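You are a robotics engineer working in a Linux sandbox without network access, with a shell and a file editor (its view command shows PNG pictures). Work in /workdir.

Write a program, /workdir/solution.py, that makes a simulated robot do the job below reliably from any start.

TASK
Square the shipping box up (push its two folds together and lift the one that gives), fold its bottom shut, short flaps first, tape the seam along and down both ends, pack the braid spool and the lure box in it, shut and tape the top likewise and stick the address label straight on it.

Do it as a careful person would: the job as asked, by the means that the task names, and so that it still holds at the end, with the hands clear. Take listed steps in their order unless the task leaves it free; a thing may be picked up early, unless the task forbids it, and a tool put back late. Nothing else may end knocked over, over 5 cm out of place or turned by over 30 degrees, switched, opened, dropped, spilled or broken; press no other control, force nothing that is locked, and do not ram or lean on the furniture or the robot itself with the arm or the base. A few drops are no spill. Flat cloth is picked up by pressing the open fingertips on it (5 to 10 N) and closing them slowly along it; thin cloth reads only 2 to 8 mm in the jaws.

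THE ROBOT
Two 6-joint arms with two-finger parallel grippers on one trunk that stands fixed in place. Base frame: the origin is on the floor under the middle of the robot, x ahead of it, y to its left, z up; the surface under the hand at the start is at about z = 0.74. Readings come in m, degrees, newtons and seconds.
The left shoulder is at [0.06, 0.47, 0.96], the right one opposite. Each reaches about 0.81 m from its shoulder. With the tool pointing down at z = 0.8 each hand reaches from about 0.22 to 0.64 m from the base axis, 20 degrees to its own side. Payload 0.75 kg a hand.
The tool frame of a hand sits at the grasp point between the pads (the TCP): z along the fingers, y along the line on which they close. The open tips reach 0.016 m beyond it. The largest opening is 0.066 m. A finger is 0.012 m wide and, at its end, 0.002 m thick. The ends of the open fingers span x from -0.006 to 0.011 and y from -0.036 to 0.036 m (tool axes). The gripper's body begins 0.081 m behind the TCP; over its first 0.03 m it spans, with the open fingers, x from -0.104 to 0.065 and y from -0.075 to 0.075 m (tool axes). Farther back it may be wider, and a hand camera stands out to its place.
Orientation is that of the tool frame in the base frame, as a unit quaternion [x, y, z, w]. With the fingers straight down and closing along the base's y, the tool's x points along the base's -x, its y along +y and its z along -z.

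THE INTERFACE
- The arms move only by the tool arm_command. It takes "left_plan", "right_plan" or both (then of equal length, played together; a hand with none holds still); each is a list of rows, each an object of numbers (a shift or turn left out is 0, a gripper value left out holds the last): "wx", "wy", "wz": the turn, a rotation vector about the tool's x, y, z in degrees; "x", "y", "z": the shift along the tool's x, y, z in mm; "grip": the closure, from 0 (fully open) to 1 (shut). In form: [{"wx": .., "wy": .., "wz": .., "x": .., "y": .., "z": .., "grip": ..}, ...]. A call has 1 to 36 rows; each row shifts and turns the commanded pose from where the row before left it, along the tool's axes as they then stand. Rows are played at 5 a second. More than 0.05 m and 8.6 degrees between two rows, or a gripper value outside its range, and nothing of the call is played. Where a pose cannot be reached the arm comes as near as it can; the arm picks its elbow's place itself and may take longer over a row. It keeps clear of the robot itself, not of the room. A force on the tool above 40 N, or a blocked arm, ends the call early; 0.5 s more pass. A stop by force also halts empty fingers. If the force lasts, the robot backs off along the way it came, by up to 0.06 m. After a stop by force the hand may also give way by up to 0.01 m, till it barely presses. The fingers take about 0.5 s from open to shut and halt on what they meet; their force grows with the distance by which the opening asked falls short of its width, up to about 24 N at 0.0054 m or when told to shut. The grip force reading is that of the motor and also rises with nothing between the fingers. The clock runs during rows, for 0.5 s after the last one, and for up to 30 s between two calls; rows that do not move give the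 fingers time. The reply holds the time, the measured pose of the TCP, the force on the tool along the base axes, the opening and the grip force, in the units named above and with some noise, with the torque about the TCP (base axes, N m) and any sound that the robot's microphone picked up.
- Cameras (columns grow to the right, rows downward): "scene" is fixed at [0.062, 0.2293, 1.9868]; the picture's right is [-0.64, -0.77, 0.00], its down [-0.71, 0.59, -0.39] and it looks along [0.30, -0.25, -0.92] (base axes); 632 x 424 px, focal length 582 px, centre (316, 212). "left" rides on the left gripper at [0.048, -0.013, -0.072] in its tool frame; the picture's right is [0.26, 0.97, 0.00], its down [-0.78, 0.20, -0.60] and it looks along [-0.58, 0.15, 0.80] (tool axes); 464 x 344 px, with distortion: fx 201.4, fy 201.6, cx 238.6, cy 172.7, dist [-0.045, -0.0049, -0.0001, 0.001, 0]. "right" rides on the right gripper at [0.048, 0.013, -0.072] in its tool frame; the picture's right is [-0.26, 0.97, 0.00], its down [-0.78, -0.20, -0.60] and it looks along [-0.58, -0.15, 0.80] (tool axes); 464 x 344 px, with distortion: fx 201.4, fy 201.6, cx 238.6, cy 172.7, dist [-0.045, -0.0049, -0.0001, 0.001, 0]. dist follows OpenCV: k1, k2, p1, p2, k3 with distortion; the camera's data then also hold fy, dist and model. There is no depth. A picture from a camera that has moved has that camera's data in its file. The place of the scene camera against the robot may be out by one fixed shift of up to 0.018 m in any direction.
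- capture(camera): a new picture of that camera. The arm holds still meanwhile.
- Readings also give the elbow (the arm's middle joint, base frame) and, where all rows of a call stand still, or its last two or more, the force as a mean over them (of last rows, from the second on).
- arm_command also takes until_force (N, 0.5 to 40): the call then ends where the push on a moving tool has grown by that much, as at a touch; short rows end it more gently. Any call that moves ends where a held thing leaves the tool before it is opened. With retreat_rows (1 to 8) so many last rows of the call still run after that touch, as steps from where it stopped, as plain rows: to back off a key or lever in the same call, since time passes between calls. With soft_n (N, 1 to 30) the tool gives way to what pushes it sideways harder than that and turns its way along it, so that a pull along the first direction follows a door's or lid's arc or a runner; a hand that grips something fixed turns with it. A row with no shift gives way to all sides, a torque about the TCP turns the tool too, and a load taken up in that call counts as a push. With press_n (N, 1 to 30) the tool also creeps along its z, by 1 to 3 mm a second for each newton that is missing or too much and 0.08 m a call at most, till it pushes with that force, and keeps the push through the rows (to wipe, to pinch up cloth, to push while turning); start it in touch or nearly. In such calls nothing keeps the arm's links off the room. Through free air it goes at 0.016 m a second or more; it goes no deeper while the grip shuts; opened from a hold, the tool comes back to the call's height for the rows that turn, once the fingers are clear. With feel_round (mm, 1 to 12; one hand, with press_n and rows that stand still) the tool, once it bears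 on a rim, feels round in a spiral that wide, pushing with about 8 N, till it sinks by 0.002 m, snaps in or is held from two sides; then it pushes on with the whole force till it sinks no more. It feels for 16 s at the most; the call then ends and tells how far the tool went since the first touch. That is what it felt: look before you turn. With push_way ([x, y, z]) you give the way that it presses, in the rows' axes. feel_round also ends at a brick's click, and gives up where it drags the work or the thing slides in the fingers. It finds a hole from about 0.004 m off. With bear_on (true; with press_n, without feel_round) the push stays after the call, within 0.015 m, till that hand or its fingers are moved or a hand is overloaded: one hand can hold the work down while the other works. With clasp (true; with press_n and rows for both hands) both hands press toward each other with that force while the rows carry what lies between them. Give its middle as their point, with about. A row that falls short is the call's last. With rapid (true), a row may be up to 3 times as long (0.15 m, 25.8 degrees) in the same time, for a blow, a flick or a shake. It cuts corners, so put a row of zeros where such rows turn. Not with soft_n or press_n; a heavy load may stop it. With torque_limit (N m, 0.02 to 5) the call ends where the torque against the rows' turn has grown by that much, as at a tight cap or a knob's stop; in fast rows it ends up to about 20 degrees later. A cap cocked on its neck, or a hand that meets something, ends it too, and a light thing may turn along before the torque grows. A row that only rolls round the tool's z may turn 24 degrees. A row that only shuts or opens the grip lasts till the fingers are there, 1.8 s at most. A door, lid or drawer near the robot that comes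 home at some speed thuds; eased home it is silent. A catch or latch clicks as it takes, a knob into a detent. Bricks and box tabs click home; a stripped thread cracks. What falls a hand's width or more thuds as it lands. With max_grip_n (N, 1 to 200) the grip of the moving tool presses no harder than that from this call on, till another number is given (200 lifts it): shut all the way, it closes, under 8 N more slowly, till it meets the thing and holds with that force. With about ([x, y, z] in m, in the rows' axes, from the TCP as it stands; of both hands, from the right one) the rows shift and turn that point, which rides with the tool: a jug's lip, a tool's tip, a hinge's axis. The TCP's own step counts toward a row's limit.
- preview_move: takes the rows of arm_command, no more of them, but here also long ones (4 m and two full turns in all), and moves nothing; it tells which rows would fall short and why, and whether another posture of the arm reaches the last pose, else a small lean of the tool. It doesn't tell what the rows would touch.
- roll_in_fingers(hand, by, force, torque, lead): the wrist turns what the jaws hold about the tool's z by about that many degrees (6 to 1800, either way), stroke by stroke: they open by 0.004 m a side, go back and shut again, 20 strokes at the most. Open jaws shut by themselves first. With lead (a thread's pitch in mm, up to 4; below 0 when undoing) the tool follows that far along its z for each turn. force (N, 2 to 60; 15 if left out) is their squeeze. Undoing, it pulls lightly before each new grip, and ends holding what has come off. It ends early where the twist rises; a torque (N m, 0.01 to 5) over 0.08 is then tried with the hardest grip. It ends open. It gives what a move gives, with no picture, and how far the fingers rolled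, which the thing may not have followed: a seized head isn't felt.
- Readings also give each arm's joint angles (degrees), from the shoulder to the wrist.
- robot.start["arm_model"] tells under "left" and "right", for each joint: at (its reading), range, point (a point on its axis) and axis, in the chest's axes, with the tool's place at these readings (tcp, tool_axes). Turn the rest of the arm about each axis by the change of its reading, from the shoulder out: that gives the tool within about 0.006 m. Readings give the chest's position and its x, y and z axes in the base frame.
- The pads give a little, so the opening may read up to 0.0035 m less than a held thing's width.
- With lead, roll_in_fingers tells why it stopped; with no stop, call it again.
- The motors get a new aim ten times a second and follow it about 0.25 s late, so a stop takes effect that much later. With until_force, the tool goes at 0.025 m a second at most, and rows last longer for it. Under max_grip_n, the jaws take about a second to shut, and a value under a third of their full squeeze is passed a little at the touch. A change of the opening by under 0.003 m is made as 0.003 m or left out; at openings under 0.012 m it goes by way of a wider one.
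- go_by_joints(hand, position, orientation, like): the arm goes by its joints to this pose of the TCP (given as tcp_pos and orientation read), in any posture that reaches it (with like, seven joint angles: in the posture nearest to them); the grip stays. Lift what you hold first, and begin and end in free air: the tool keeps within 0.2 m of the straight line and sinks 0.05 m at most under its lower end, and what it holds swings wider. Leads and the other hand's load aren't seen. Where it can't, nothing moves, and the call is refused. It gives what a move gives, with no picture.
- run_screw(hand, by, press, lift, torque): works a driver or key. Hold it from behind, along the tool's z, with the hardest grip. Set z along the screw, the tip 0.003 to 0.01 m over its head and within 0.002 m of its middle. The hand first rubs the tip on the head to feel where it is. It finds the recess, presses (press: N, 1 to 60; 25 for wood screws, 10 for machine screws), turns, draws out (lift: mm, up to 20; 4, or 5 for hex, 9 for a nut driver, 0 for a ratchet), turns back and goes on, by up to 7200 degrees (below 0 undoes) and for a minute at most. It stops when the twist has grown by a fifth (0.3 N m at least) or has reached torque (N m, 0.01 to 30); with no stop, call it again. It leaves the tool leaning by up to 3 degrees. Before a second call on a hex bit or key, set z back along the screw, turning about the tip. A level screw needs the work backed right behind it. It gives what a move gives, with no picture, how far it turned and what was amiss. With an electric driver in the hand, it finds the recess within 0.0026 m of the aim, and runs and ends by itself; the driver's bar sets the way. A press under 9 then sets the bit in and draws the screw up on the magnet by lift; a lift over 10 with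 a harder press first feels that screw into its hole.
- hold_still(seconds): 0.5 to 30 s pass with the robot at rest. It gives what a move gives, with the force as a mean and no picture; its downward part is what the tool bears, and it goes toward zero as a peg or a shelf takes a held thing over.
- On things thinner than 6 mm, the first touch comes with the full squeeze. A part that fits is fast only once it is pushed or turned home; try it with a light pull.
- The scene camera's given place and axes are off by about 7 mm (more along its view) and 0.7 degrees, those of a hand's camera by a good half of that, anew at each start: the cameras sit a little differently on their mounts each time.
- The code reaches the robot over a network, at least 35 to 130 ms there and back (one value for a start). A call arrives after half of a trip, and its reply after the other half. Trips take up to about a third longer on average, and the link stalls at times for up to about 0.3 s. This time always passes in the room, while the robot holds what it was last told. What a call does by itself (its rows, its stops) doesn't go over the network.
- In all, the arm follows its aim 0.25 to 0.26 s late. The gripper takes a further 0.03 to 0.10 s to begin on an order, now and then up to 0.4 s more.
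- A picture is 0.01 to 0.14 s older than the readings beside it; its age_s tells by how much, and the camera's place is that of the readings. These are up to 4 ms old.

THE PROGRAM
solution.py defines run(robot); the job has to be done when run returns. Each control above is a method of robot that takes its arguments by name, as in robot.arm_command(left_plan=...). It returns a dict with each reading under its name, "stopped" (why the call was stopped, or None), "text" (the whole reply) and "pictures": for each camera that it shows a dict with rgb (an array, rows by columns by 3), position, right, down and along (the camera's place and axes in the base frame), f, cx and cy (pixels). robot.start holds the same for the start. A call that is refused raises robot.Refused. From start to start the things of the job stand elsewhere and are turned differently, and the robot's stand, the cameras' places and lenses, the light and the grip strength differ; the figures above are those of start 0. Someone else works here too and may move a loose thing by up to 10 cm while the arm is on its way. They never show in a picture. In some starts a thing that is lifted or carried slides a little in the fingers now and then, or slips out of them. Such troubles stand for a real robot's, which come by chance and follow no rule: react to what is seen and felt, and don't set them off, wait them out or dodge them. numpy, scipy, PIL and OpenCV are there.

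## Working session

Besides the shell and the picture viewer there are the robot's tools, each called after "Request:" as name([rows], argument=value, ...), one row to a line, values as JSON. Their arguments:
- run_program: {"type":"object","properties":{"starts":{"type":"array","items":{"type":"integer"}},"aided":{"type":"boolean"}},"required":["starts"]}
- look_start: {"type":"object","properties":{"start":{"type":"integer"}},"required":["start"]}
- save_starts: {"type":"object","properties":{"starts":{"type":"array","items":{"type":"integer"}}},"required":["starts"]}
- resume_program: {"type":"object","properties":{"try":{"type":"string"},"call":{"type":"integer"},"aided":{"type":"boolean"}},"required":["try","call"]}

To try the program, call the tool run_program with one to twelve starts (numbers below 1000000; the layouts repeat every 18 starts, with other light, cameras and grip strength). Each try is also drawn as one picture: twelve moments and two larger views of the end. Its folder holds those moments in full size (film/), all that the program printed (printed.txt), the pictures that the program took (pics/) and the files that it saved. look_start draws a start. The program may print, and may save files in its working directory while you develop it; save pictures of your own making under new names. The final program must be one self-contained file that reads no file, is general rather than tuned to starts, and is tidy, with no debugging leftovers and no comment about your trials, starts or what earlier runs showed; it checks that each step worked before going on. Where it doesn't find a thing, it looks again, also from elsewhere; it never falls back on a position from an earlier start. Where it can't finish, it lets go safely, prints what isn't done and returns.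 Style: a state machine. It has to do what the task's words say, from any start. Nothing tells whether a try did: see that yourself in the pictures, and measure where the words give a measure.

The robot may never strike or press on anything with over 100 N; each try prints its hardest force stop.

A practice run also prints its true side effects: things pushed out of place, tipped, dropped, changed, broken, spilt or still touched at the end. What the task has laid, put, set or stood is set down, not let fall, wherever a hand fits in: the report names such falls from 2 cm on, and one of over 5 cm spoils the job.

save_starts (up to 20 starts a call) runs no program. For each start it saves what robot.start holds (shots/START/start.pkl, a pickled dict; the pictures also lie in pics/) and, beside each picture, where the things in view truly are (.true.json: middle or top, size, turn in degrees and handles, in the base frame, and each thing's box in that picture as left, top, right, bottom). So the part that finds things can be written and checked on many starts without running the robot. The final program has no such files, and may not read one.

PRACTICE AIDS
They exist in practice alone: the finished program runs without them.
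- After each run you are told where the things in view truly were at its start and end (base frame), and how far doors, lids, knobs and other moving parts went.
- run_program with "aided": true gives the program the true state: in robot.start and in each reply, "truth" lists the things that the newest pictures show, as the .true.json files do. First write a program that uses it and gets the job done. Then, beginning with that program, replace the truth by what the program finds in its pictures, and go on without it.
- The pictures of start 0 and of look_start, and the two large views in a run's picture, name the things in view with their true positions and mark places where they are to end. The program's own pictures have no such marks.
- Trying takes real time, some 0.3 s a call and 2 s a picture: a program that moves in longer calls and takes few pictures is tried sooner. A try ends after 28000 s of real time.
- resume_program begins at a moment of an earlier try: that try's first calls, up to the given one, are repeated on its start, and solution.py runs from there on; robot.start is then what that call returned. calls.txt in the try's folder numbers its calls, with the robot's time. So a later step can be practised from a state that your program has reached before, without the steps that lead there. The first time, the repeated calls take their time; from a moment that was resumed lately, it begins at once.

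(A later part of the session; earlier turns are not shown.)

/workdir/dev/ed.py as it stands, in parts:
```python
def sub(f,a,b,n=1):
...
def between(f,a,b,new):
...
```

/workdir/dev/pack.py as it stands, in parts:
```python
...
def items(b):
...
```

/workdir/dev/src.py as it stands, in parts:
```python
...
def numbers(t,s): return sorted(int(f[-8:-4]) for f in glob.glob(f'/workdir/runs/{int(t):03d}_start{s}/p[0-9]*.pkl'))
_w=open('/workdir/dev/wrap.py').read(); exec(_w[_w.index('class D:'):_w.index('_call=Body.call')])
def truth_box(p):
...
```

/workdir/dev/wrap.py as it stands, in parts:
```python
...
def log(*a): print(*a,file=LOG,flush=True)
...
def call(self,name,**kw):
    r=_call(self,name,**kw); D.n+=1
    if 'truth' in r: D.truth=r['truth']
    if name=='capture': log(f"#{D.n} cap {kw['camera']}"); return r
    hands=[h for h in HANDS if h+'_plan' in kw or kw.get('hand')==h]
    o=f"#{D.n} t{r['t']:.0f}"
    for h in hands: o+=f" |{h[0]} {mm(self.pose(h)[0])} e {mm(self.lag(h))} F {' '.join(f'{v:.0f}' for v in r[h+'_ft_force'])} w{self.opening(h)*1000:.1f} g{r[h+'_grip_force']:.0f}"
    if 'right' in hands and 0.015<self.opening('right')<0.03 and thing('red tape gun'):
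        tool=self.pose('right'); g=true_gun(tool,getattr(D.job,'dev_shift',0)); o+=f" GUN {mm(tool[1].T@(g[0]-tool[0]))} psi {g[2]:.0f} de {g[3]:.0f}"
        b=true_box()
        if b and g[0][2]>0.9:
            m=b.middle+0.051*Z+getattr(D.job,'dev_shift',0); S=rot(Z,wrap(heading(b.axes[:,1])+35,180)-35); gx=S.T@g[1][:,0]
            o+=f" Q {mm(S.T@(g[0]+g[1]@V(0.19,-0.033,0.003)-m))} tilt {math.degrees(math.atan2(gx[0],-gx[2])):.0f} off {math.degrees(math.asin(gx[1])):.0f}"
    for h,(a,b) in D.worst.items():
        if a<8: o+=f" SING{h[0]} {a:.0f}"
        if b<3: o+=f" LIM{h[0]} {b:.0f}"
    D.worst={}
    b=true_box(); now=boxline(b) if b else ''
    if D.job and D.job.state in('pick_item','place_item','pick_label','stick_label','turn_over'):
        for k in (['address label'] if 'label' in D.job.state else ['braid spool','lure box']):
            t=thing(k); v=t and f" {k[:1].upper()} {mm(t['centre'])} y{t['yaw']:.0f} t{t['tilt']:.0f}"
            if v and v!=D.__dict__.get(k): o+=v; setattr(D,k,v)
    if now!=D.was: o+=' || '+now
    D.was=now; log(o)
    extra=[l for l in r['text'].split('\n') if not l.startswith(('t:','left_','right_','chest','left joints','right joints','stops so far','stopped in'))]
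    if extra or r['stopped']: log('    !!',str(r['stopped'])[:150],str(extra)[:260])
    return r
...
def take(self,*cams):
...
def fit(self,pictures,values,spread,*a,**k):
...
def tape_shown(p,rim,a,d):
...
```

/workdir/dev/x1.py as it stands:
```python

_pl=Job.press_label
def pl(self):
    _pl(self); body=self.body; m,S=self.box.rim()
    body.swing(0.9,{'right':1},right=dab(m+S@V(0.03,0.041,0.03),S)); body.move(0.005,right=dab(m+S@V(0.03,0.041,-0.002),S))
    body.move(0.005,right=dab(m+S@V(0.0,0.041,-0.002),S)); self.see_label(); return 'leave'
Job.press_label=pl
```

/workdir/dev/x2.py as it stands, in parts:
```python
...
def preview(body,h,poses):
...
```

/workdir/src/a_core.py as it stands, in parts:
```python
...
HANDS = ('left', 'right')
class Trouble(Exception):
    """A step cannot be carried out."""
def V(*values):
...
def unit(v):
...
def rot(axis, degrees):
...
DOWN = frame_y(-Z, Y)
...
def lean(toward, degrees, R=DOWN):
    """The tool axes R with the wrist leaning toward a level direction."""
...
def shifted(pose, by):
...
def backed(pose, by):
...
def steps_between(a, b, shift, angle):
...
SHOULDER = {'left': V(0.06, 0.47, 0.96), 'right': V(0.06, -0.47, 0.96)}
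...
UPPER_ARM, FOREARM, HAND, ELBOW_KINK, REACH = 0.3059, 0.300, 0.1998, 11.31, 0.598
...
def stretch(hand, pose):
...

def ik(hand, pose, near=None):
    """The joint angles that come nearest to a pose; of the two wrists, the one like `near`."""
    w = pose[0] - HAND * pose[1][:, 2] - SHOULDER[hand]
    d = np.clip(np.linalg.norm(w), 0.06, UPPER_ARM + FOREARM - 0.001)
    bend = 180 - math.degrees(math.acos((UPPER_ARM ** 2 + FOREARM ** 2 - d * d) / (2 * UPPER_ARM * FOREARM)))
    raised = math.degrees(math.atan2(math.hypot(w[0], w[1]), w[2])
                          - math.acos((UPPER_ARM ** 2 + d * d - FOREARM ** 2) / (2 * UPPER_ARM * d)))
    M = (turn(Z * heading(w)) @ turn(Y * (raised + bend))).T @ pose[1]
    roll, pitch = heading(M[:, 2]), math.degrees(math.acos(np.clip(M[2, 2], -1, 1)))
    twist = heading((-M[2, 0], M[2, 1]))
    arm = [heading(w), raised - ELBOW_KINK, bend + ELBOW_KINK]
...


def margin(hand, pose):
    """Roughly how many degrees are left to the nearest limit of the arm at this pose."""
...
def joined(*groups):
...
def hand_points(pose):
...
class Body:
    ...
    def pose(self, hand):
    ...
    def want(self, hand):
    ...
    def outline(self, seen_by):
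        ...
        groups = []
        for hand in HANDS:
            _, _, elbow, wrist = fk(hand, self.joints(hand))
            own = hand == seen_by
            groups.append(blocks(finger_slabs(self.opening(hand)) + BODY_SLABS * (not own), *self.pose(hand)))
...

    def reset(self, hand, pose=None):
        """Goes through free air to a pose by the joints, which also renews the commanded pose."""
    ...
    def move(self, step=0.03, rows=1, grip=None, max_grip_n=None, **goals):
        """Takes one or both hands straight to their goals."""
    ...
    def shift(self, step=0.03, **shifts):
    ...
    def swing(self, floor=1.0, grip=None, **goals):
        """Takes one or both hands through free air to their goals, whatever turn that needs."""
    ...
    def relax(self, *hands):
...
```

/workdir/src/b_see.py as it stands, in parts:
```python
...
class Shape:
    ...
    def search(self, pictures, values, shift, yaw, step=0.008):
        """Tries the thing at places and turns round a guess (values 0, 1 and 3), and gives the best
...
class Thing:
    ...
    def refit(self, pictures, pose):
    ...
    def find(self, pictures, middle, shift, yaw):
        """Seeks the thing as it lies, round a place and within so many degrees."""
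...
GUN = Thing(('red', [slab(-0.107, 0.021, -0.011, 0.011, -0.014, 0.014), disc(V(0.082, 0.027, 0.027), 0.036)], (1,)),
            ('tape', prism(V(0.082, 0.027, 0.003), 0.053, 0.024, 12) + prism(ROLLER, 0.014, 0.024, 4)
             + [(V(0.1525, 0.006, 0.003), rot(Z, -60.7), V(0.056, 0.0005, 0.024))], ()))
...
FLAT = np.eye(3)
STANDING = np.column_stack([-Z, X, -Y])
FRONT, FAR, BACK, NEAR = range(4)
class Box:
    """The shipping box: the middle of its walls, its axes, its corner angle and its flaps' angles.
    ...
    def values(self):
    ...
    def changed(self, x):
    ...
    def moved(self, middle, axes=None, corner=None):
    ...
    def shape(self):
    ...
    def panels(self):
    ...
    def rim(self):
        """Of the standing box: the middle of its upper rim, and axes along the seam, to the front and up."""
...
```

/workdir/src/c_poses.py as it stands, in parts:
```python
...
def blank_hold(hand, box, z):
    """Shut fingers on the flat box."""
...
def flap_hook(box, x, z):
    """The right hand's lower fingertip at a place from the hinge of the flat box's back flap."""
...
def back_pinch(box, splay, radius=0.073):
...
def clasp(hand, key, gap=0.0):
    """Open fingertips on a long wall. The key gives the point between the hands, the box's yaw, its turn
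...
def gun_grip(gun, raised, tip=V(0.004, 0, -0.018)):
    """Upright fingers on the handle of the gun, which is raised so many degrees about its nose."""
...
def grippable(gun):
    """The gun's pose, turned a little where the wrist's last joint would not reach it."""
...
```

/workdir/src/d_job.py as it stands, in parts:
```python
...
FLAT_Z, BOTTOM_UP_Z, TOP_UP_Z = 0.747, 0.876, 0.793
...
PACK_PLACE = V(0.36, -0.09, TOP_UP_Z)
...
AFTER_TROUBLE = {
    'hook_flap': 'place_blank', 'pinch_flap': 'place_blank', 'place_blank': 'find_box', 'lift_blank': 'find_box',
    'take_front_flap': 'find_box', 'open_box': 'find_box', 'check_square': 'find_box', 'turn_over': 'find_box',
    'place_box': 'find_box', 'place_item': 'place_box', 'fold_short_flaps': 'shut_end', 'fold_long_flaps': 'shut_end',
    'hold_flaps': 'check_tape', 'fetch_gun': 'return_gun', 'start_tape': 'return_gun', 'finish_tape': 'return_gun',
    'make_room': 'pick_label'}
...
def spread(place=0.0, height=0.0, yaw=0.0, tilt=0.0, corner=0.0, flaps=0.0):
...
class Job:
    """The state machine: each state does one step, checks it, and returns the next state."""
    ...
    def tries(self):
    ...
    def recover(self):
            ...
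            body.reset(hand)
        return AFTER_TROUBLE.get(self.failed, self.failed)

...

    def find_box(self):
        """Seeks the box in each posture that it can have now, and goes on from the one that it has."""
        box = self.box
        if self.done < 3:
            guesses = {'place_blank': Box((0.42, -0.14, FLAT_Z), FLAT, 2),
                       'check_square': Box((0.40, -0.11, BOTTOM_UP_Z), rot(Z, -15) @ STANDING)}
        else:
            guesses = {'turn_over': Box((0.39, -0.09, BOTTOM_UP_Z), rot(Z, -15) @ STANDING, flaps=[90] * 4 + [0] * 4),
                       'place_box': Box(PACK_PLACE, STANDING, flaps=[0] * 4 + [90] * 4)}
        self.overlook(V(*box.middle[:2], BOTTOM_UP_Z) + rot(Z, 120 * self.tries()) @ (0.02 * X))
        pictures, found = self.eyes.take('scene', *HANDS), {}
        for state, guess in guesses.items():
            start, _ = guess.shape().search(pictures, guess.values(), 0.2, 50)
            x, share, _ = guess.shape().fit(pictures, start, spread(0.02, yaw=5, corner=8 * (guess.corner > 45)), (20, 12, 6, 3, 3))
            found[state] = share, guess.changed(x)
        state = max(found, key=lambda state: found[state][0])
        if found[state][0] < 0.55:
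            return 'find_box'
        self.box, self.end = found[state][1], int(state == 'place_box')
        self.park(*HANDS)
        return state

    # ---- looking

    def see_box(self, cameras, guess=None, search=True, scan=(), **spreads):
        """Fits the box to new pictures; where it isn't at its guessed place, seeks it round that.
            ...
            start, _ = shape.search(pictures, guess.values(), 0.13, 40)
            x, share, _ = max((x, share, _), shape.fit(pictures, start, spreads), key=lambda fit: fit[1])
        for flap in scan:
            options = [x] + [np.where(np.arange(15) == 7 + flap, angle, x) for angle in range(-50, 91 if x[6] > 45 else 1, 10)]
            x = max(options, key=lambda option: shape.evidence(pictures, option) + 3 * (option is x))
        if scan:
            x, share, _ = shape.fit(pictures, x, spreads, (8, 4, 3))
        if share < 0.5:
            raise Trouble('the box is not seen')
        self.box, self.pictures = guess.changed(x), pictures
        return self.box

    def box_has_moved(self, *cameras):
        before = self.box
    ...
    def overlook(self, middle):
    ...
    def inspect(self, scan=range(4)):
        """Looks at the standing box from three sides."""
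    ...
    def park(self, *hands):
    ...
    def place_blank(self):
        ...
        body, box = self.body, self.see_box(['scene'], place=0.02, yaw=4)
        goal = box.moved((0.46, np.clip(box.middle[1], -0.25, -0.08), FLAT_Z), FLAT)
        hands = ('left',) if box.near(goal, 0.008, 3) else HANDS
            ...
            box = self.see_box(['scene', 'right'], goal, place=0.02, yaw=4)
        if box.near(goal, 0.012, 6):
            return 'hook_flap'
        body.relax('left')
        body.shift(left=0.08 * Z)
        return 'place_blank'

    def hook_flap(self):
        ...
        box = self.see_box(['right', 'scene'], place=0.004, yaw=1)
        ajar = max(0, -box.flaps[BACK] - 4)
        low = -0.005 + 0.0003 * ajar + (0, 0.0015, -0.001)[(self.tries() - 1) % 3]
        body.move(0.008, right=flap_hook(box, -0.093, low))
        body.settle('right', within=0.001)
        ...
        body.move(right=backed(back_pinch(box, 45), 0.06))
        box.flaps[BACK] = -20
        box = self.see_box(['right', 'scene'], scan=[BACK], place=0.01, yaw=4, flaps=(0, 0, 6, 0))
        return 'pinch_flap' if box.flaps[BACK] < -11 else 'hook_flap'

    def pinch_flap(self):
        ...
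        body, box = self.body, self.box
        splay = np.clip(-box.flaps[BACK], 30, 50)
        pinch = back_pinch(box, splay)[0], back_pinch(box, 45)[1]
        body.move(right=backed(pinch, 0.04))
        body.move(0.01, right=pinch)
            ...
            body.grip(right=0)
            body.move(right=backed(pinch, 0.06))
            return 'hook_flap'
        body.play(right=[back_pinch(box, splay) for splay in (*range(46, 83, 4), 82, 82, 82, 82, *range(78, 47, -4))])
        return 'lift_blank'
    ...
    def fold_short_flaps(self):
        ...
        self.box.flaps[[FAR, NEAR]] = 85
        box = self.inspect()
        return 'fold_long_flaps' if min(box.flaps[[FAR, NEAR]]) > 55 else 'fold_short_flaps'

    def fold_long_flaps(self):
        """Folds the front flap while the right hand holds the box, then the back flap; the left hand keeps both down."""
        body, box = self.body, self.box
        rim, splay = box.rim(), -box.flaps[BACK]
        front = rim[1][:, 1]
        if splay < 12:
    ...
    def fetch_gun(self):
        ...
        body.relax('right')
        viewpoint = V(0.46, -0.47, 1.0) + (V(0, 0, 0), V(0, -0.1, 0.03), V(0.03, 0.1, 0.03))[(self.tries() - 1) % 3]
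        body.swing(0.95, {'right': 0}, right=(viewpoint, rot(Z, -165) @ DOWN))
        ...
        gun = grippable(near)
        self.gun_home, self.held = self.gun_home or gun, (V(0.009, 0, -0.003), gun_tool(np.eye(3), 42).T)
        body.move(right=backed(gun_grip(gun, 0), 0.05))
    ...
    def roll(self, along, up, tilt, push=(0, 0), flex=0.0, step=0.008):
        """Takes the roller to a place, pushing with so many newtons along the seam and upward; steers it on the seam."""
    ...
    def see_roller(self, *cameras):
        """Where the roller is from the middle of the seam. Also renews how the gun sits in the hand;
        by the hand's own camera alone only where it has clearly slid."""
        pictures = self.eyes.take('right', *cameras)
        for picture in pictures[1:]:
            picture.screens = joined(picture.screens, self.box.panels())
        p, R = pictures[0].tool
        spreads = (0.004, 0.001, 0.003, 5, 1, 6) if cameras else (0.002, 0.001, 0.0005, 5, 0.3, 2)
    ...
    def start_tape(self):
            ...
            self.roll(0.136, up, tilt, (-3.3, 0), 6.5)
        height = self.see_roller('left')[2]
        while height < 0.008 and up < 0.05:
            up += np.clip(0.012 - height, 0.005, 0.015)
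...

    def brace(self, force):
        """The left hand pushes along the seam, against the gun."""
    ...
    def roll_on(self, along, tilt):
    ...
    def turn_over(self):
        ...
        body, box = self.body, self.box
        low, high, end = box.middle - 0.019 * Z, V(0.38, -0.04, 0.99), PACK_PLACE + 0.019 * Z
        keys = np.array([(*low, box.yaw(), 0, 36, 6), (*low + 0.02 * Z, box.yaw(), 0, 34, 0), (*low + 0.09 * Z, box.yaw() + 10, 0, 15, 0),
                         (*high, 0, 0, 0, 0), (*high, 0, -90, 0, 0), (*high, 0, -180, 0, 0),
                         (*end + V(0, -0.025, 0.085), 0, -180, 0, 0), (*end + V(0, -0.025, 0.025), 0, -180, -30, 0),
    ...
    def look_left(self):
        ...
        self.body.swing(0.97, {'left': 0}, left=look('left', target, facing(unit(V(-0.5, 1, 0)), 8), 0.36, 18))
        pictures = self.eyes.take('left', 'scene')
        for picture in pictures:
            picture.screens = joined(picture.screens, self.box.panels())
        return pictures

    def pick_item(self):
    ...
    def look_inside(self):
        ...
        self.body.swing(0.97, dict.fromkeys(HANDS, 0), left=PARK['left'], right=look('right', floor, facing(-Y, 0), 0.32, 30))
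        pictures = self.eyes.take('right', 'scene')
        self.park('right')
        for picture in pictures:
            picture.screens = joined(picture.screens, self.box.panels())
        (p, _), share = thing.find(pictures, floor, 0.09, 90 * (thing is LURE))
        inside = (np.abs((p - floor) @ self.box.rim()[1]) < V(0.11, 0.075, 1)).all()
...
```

View /tmp/a.png

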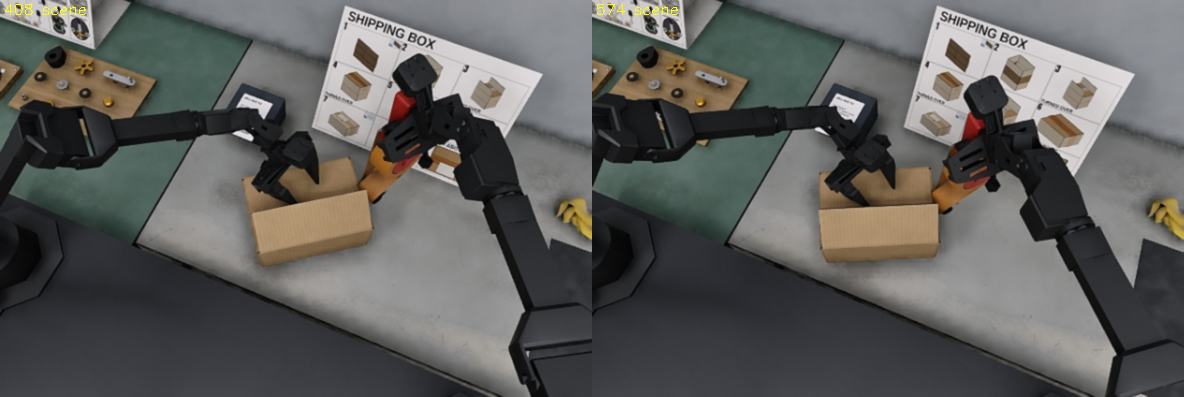

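```bash
cd /workdir && cat dev/ed.py | head -20; cat > /tmp/e.py <<'E'
import sys; sys.path.insert(0,'dev')
from ed import *
# recover
between('d',"        for hand in HANDS:\n            pose = body.want(hand)\n            body.move(0.015, **{hand: shifted(backed","        return AFTER_TROUBLE",
"""        body.move(0.015, **{hand: within_reach(hand, shifted(backed(body.want(hand), 0.03), 0.12 * Z)) for hand in HANDS})
        for hand in HANDS:
            body.reset(hand)
""")
sub('a',"def ik(hand, pose, near=None):","""def within_reach(hand, pose):
    \"\"\"The pose, drawn level toward the shoulder till the arm reaches it.\"\"\"
    inward = unit((SHOULDER[hand] - pose[0] + HAND * pose[1][:, 2]) * V(1, 1, 0))
    ways = [shifted(pose, by * inward) for by in np.arange(0, 0.15, 0.005)]
    return next((way for way in ways if stretch(hand, way) < REACH), ways[-1])


def ik(hand, pose, near=None):""")
# find_box
between('d',"    def find_box(self):","    # ---- looking",'''    def find_box(self):
        """Seeks the box in each posture that it can have now, and goes on from the one that it has."""
        if self.done < 3:
            guesses = {'place_blank': Box((0.42, -0.14, FLAT_Z), FLAT, 2),
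                       'check_square': Box((0.40, -0.11, BOTTOM_UP_Z), rot(Z, -15) @ STANDING)}
        else:
            guesses = {'place_box': Box(PACK_PLACE, STANDING, flaps=[0] * 4 + [90] * 4)}
        self.overlook(V(*self.box.middle[:2], BOTTOM_UP_Z) + rot(Z, 120 * self.tries()) @ (0.02 * X))
        pictures, found = self.eyes.take('scene', *HANDS), {}
        for state, guess in guesses.items():
            start, _ = guess.shape().search(pictures, guess.values(), 0.2, 55)
            x, share, _ = guess.shape().fit(pictures, start, spread(0.02, yaw=5, corner=8 * (guess.corner > 45)), (20, 12, 6, 3, 3))
            found[state] = share, guess.changed(x)
        state = max(found, key=lambda state: found[state][0])
        if found[state][0] < 0.45:
            return 'find_box'
        self.box = found[state][1]
        self.park(*HANDS)
        return state

''')
sub('d',"""            x, share, _ = max((x, share, _), shape.fit(pictures, start, spreads), key=lambda fit: fit[1])
""","""            elsewhere = shape.fit(pictures, start, spreads)
            if elsewhere[1] > max(share + 0.08, 0.4):
                x, share, _ = elsewhere
""")
sub('d',"""        if share < 0.5:
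            raise Trouble('the box is not seen')
        self.box, self.pictures = guess.changed(x), pictures
""","""        if share < 0.4 and len(cameras) == 3:
            raise Trouble('the box is not seen')
        self.box, self.pictures = guess if share < 0.35 else guess.changed(x), pictures
""")
sub('d',"range(-50, 91 if x[6] > 45 else 1, 10)","range(-50, 91, 10)")
# blank
sub('d',"goal = box.moved((0.46, np.clip(box.middle[1], -0.25, -0.08), FLAT_Z), FLAT)","goal = box.moved((0.466, np.clip(box.middle[1], -0.205, -0.08), FLAT_Z), rot(Z, -4))")
sub('d',"""        if box.near(goal, 0.012, 6):
            return 'hook_flap'
        body.relax('left')
        body.shift(left=0.08 * Z)
        return 'place_blank'
""","""        return 'hook_flap' if box.near(goal, 0.012, 6) else self.leave_blank()

    def leave_blank(self):
        self.body.relax('left')
        self.body.shift(left=0.08 * Z)
        return 'place_blank'
""")
sub('d',"""        ajar = max(0, -box.flaps[BACK] - 4)
        low = -0.005 + 0.0003 * ajar + (0, 0.0015, -0.001)[(self.tries() - 1) % 3]
""","""        low = (-0.0055, -0.0075, -0.004)[(self.tries() - 1) % 3]
""")
sub('d',"""        box.flaps[BACK] = -20
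        box = self.see_box(['right', 'scene'], scan=[BACK], place=0.01, yaw=4, flaps=(0, 0, 6, 0))
        return 'pinch_flap' if box.flaps[BACK] < -11 else 'hook_flap'
""","""        return 'pinch_flap' if self.see_box(['right', 'scene'], place=0.01, yaw=4).near(box, 0.03, 10) else self.leave_blank()
""")
sub('d',"""        splay = np.clip(-box.flaps[BACK], 30, 50)
        pinch = back_pinch(box, splay)[0], back_pinch(box, 45)[1]
""","""        pinch = back_pinch(box, 30)[0], back_pinch(box, 45)[1]
""")
sub('d',"""            body.move(right=backed(pinch, 0.06))
            return 'hook_flap'
""","""            body.move(right=backed(pinch, 0.06))
            return self.leave_blank()
""")
# gun
between('d',"        viewpoint = V(0.46, -0.47, 1.0)","        self.gun_home, self.held = self.gun_home or gun","""        viewpoint = (V(0.5, -0.47, 1.03), V(0.47, -0.57, 1.03), V(0.47, -0.38, 1.03))[(self.tries() - 1) % 3]
        body.swing(0.95, {'right': 0}, right=(viewpoint, lean(-X, 8, rot(Z, -165) @ DOWN)))
        gun, share = GUN.find(self.take_past_box('right', 'scene'), V(0.43, -0.49, 0.769), 0.22, 50 if self.tries() < 3 else 180)
        if share < 0.35:
            return 'fetch_gun'
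        body.swing(0.84, right=backed(gun_grip(grippable(gun), 0), 0.09))
        near, share = GUN.refit(self.eyes.take('right'), gun)
        if share < 0.45 or steps_between(gun, near, 0.02, 10) > 1:
            return 'fetch_gun'
        gun = grippable(near)
""")
sub('d',"""    def box_has_moved(self, *cameras):""","""    def take_past_box(self, *cameras):
        \"\"\"Pictures of things that the box may hide in part.\"\"\"
        pictures = self.eyes.take(*cameras)
        for picture in pictures:
            picture.screens = joined(picture.screens, self.box.panels())
        return pictures

    def box_has_moved(self, *cameras):""")
sub('d',"""        pictures = self.eyes.take('right', *cameras)
        for picture in pictures[1:]:
            picture.screens = joined(picture.screens, self.box.panels())
""","""        pictures = self.eyes.take('right') + self.take_past_box(*cameras)
""")
sub('d',"""        pictures = self.eyes.take('left', 'scene')
        for picture in pictures:
            picture.screens = joined(picture.screens, self.box.panels())
        return pictures
""","""        return self.take_past_box('left', 'scene')
""")
sub('d',"""        pictures = self.eyes.take('right', 'scene')
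        self.park('right')
        for picture in pictures:
            picture.screens = joined(picture.screens, self.box.panels())
""","""        pictures = self.take_past_box('right', 'scene')
        self.park('right')
""")
# tape start
between('d',"        height = self.see_roller('left')[2]\n        while","    def brace(self, force):","""        wall, _, height = self.see_roller('left')
        self.box.middle += np.clip(wall - 0.129, -0.02, 0) * self.box.rim()[1][:, 0]
        while height < 0.008 and up < 0.05:
            up += np.clip(0.012 - height, 0.005, 0.015)
            self.roll(0.133, up, 2, (-1.5, 0), 3)
            height = self.see_roller('left')[2]
        self.brace(0)
        for along in (0.101, 0.088, 0.075):
            self.level, up = 0.014, up + 0.004
            self.roll(along, up, 0)
            self.roll(along - 0.004, self.level, 0, (0, -5))
            self.roll_on(0.07, 0)
            if self.see_roller('left')[0] < 0.098:
                return 'finish_tape'
        raise Trouble('the roller does not get over the edge')

""")
# turn over
between('d',"        keys = np.array([(*low, box.yaw(), 0, 36, 6)","                         (*high, 0, 0, 0, 0)","""        keys = np.array([(*low, box.yaw(), 0, 36, 32), (*low, -15, 0, 34, 4), (*low + 0.02 * Z, -15, 0, 30, 0), (*low + 0.09 * Z, -12, 0, 10, 0),
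""")
sub('d',"""        box = self.inspect()
        goal = box.moved(PACK_PLACE, STANDING)
""","""        box = self.inspect()
        bottom_up = Box((*box.middle[:2], BOTTOM_UP_Z), box.axes, box.corner, [90] * 4 + [0] * 4)
        self.end = int(self.packed or not all(tape_shown(self.pictures, bottom_up.rim(), along, 0) for along in (-0.06, -0.02, 0.02, 0.06)))
        if not self.end:
            self.box = bottom_up
            return 'turn_over'
        goal = box.moved(PACK_PLACE, STANDING)
""")
E
python3 /tmp/e.py; cat > /tmp/t.py <<'E'
import sys; sys.path.insert(0,'/workdir/dev')
from src import *
def rep(tag,h,ps):
    Q=np.array([ik(h,p) for p in ps]); W=np.array([p[0]-0.2*p[1][:,2] for p in ps]); P=np.array([hand_points(p) for p in ps])
    ko=min(max(w[0]-0.205,w[2]-0.935) for w in W); k2=np.maximum(P[...,0]-0.2,P[...,2]-0.845).min()
    print(f"{tag} {h[0]} margin {min(margin(h,p) for p in ps):.0f} q5 {Q[:,4].min():.0f} q4 {Q[:,3].min():.0f}..{Q[:,3].max():.0f} keep {ko*1000:.0f} {k2*1000:.0f} low {P[...,2].min():.3f}")
if __name__=='__main__':
  for x,y,yaw in ((0.395,-0.115,-38),(0.36,-0.07,-37),(0.33,-0.06,-42),(0.41,-0.13,-30)):
    low=V(x,y,0.857); keys=np.array([(*low, yaw, 0, 36, 32), (*low, -15, 0, 34, 4), (*low + 0.02 * Z, -15, 0, 30, 0), (*low + 0.09 * Z, -12, 0, 10, 0),(0.38, -0.04, 0.99,0,0,0,0)])
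    for h in HANDS: rep(f'{x} {y} {yaw}',h,[shifted(clasp(h,keys[0],0.03),0.09*Z),clasp(h,keys[0],0.025)]+[clasp(h,k) for a,b in zip(keys,keys[1:]) for k in np.linspace(a,b,9)])
  for x,yaw in ((0.46,0),(0.466,-4)):
   for y in (-0.205,-0.17,-0.08):
    b=Box((x,y,FLAT_Z),rot(Z,yaw),2); rep(f'hold {x} {y}','left',[blank_hold('left',b,z) for z in (0.005,0.12)]); rep('  hook','right',[flap_hook(b,-0.093,-0.0075),flap_hook(b,-0.1,0.04)])
    b=Box((x+0.013,y+0.005,FLAT_Z),rot(Z,yaw+4),2); rep('  pinch','right',[backed((back_pinch(b,30)[0],back_pinch(b,45)[1]),0.04)]+[back_pinch(b,s) for s in range(42,83,4)])
E
cp /tmp/t.py dev/g5.py; python3 /tmp/t.py
```

```text
def sub(f,a,b,n=1):
    f='/workdir/'+({'a':'src/a_core.py','b':'src/b_see.py','c':'src/c_poses.py','d':'src/d_job.py','w':'dev/wrap.py'}.get(f,f))
    s=open(f).read(); assert s.count(a)>=1,(f,a); assert n==0 or s.count(a)==n,(a,s.count(a)); open(f,'w').write(s.replace(a,b))
def between(f,a,b,new):
    f='/workdir/'+({'a':'src/a_core.py','b':'src/b_see.py','c':'src/c_poses.py','d':'src/d_job.py','w':'dev/wrap.py'}.get(f,f))
    s=open(f).read(); assert s.count(a)==1,(a,s.count(a)); i=s.index(a); j=s.index(b,i+1); open(f,'w').write(s[:i]+new+s[j:])
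0.395 -0.115 -38 l margin -4 q5 47 q4 -115..-55 keep 175 124 low 0.840
0.395 -0.115 -38 r margin 28 q5 41 q4 102..126 keep 51 -1 low 0.757
0.36 -0.07 -37 l margin 13 q5 47 q4 -115..-56 keep 175 118 low 0.840
0.36 -0.07 -37 r margin 27 q5 33 q4 107..140 keep 21 -11 low 0.757
0.33 -0.06 -42 l margin 15 q5 45 q4 -115..-56 keep 170 93 low 0.840
0.33 -0.06 -42 r margin 10 q5 22 q4 107..165 keep 1 -32 low 0.757
0.41 -0.13 -30 l margin 2 q5 48 q4 -115..-54 keep 175 124 low 0.840
0.41 -0.13 -30 r margin 33 q5 53 q4 86..115 keep 105 32 low 0.757
hold 0.46 -0.205 l margin 11 q5 30 q4 -15..-11 keep 174 133 low 0.749
  hook r margin 30 q5 37 q4 -113..-98 keep -16 4 low 0.740
  pinch r margin 30 q5 18 q4 -123..-5 keep 20 20 low 0.763
hold 0.46 -0.17 l margin 13 q5 27 q4 -18..-13 keep 174 133 low 0.749
  hook r margin 36 q5 39 q4 -104..-90 keep -16 4 low 0.740
  pinch r margin 35 q5 22 q4 -113..-6 keep 20 20 low 0.763
hold 0.46 -0.08 l margin 25 q5 18 q4 -41..-23 keep 174 133 low 0.749
  hook r margin 39 q5 41 q4 -83..-74 keep -16 4 low 0.740
  pinch r margin 39 q5 31 q4 -91..-7 keep 20 20 low 0.763
hold 0.466 -0.205 l margin 8 q5 33 q4 -20..-15 keep 196 148 low 0.749
  hook r margin 34 q5 39 q4 -104..-90 keep -16 6 low 0.740
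  pinch r margin 33 q5 22 q4 -114..-6 keep 20 20 low 0.763
hold 0.466 -0.17 l margin 12 q5 31 q4 -23..-17 keep 194 147 low 0.749
  hook r margin 40 q5 41 q4 -95..-83 keep -16 6 low 0.740
  pinch r margin 39 q5 25 q4 -104..-7 keep 20 20 low 0.763
hold 0.466 -0.08 l margin 24 q5 22 q4 -43..-27 keep 194 147 low 0.749
  hook r margin 37 q5 44 q4 -76..-69 keep -16 6 low 0.740
  pinch r margin 39 q5 34 q4 -85..-7 keep 20 20 low 0.763
```

```bash
cd /workdir && python3 - <<'E'
s=open('dev/x2.py').read()
s=s[:s.index('    out=[]')]+'''    for x,y,yaw in ((0.395,-0.115,-38),(0.37,-0.09,-38),(0.35,-0.07,-37),(0.33,-0.06,-42),(0.33,-0.06,-33)):
        low=V(x,y,0.857); keys=np.array([(*low, yaw, 0, 36, 32), (*low, -15, 0, 34, 4), (*low + 0.02 * Z, -15, 0, 30, 0)])
        log(x,y,yaw,preview(body,'right',[shifted(clasp('right',keys[0],0.03),0.09*Z),clasp('right',keys[0],0.025)]+[clasp('right',k) for a,b in zip(keys,keys[1:]) for k in np.linspace(a,b,9)])[:200])
    body.reset('right',flap_hook(Box((0.47,-0.2,FLAT_Z),FLAT,2),-0.1,0.15))
    for x in (0.466,0.46,0.454,0.448,0.442):
      for y in (-0.205,-0.08):
        b=Box((x,y,FLAT_Z),rot(Z,-6),2); log(x,y,preview(body,'right',[flap_hook(b,-0.1,0.04),flap_hook(b,-0.093,-0.0075)])[:200])
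Job.survey=probe
'''
open('dev/x2.py','w').write(s)
E
python3 dev/mk.py x=x2.py
```

```text
(no output)
```

Request:
run_program(starts=[4], aided=true)

```text
start 4: the program ran to its end; ended at 10 s after 18 calls; force stops 0; side effects: none; picture: runs/098_start4/film.png
truly, at the start (base frame, m): shipping box middle [0.45, -0.09, 0.742], turned -90.0 degrees; braid spool middle [0.41, 0.085, 0.76], turned -173.0 degrees; shipping box inside top [0.405, -0.09, 0.828], turned -90.0 degrees; lure box middle [0.389, 0.234, 0.757], turned -20.0 degrees; address label middle [0.57, 0.14, 0.815], turned -90.0 degrees; shipping box front bottom flap middle [0.356, -0.09, 0.742], turned to 0.0 degrees (shut 90.0, open 0.0); shipping box left bottom flap middle [0.36, -0.055, 0.749], turned to 0.0 degrees (shut 90.0, open 0.0); shipping box back bottom flap middle [0.356, -0.26, 0.752], turned to 0.0 degrees (shut 90.0, open 0.0); shipping box left wall middle [0.45, -0.055, 0.749], turned to 2.0 degrees (shut 90.0, open 0.0); shipping box back wall middle [0.45, -0.26, 0.752], turned to 178.0 degrees (shut 90.0, open 0.0); label feeder middle [0.596, 0.14, 0.777], turned -90.0 degrees; shipping box left top flap middle [0.54, -0.055, 0.749], turned to 0.0 degrees (shut 90.0, open 0.0); shipping box front top flap middle [0.544, -0.09, 0.742], turned to 0.0 degrees (shut 90.0, open 0.0); shipping box back top flap middle [0.544, -0.26, 0.752], turned to 0.0 degrees (shut 90.0, open 0.0); black crank grip middle [0.48, 0.485, 0.766], turned -90.0 degrees; gold cap nut middle [0.55, 0.5, 0.757], turned -90.0 degrees
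truly, at the end (base frame, m): shipping box middle [0.45, -0.09, 0.742], turned -90.0 degrees; braid spool middle [0.41, 0.085, 0.76], turned -173.0 degrees; shipping box inside top [0.405, -0.09, 0.828], turned -90.0 degrees; lure box middle [0.389, 0.234, 0.757], turned -20.0 degrees; address label middle [0.57, 0.14, 0.815], turned -90.0 degrees; shipping box back bottom flap middle [0.356, -0.26, 0.752], turned to 0.0 degrees (shut 90.0, open 0.0); shipping box back wall middle [0.45, -0.26, 0.752], turned to 178.0 degrees (shut 90.0, open 0.0); shipping box front bottom flap middle [0.356, -0.09, 0.742], turned to 0.0 degrees (shut 90.0, open 0.0); shipping box back top flap middle [0.544, -0.26, 0.752], turned to 0.0 degrees (shut 90.0, open 0.0); shipping box left bottom flap middle [0.36, -0.055, 0.749], turned to 0.0 degrees (shut 90.0, open 0.0); red tape gun middle [0.464, -0.491, 0.769], turned 10.0 degrees; shipping box left wall middle [0.45, -0.055, 0.749], turned to 2.0 degrees (shut 90.0, open 0.0); black crank grip middle [0.48, 0.485, 0.766], turned -90.0 degrees; shipping box front top flap middle [0.544, -0.09, 0.742], turned to 0.0 degrees (shut 90.0, open 0.0); shipping box left top flap middle [0.54, -0.055, 0.749], turned to 0.0 degrees (shut 90.0, open 0.0); flanged drag sleeve middle [0.48, 0.57, 0.759], turned -90.0 degrees
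truly, parts that move: shipping box front bottom flap turns from 90 (shut) to 0 (open) degrees: 0 at the start, 0 to 0 on the way, 0 at the end; shipping box left bottom flap turns from 90 (shut) to 0 (open) degrees: 0 at the start, 0 to 0 on the way, 0 at the end; shipping box back bottom flap turns from 90 (shut) to 0 (open) degrees: 0 at the start, 0 to 0 on the way, 0 at the end; shipping box left wall turns from 90 (shut) to 0 (open) degrees: 2 at the start, 2 to 2 on the way, 2 at the end; shipping box back wall turns from 90 (shut) to 0 (open) degrees: 178 at the start, 178 to 178 on the way, 178 at the end; shipping box left top flap turns from 90 (shut) to 0 (open) degrees: 0 at the start, 0 to 0 on the way, 0 at the end; shipping box front top flap turns from 90 (shut) to 0 (open) degrees: 0 at the start, 0 to 0 on the way, 0 at the end; shipping box back top flap turns from 90 (shut) to 0 (open) degrees: 0 at the start, 0 to 0 on the way, 0 at the end
Not done: square the box up, fold the bottom shut, tape the bottom, pack the box, fold the top shut, tape the top, stick the label on
```

```bash
cd /workdir && grep '^0' runs/098_start4/log.txt | cut -c1-200
```

```text
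0.395 -0.115 -38 every row is in reach
0.37 -0.09 -38 every row is in reach
0.35 -0.07 -37 right hand would fall short: row 2, 4, 5, 6 (row 2: the arm would meet the robot's body; short by 0.01 m and 0.0 degrees; another posture of the arm reaches the last pose)
0.33 -0.06 -42 right hand would fall short: row 2, 3, 4, 5, 6, 7, 8, 9, 10, 11, 12, 13, 14, 15, 16, 17, 18, 19, 20 (row 2: the arm would meet the robot's body; short by 0.014 m and 0.0 degrees; anothe
0.33 -0.06 -33 right hand would fall short: row 2, 3, 4, 5, 6, 7, 8, 9, 10, 11, 12, 13, 14, 15, 16, 17, 18, 19, 20 (row 2: the arm would meet the robot's body; short by 0.011 m and 0.0 degrees; anothe
0.466 -0.205 every row is in reach
0.466 -0.08 every row is in reach
0.46 -0.205 every row is in reach
0.46 -0.08 every row is in reach
0.454 -0.205 every row is in reach
0.454 -0.08 every row is in reach
0.448 -0.205 every row is in reach
0.448 -0.08 every row is in reach
0.442 -0.205 right hand would fall short: row 2 (row 2: the arm would meet the robot's body; short by 0.046 m and 0.0 degrees; another posture of the arm reaches the last pose)
0.442 -0.08 right hand would fall short: row 2 (row 2: the arm would meet the robot's body; short by 0.047 m and 0.0 degrees; another posture of the arm reaches the last pose)
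```

```bash
cd /workdir && cat > /tmp/e.py <<'E'
import sys; sys.path.insert(0,'dev')
from ed import *
between('d',"        low, high, end = box.middle","                         (*high, 0, 0, 0, 0)","""        start, high, end = box.middle - 0.019 * Z, V(0.38, -0.04, 0.99), PACK_PLACE + 0.019 * Z
        low = V(max(start[0], 0.38), *start[1:])
        keys = np.array([(*start, box.yaw(), 0, 36, min(32 + 300 * (low - start)[0], 42)), (*low, -15, 0, 34, 4),
                         (*low + 0.02 * Z, -15, 0, 30, 0), (*low + 0.09 * Z, -12, 0, 10, 0),
""")
sub('w',"in('pick_item','place_item','pick_label','stick_label','turn_over')","in('pick_item','place_item','pick_label','lay_label','press_label','make_room','turn_over')")
E
python3 /tmp/e.py; python3 dev/mk.py x=x1.py; nproc
```

```text
2
```

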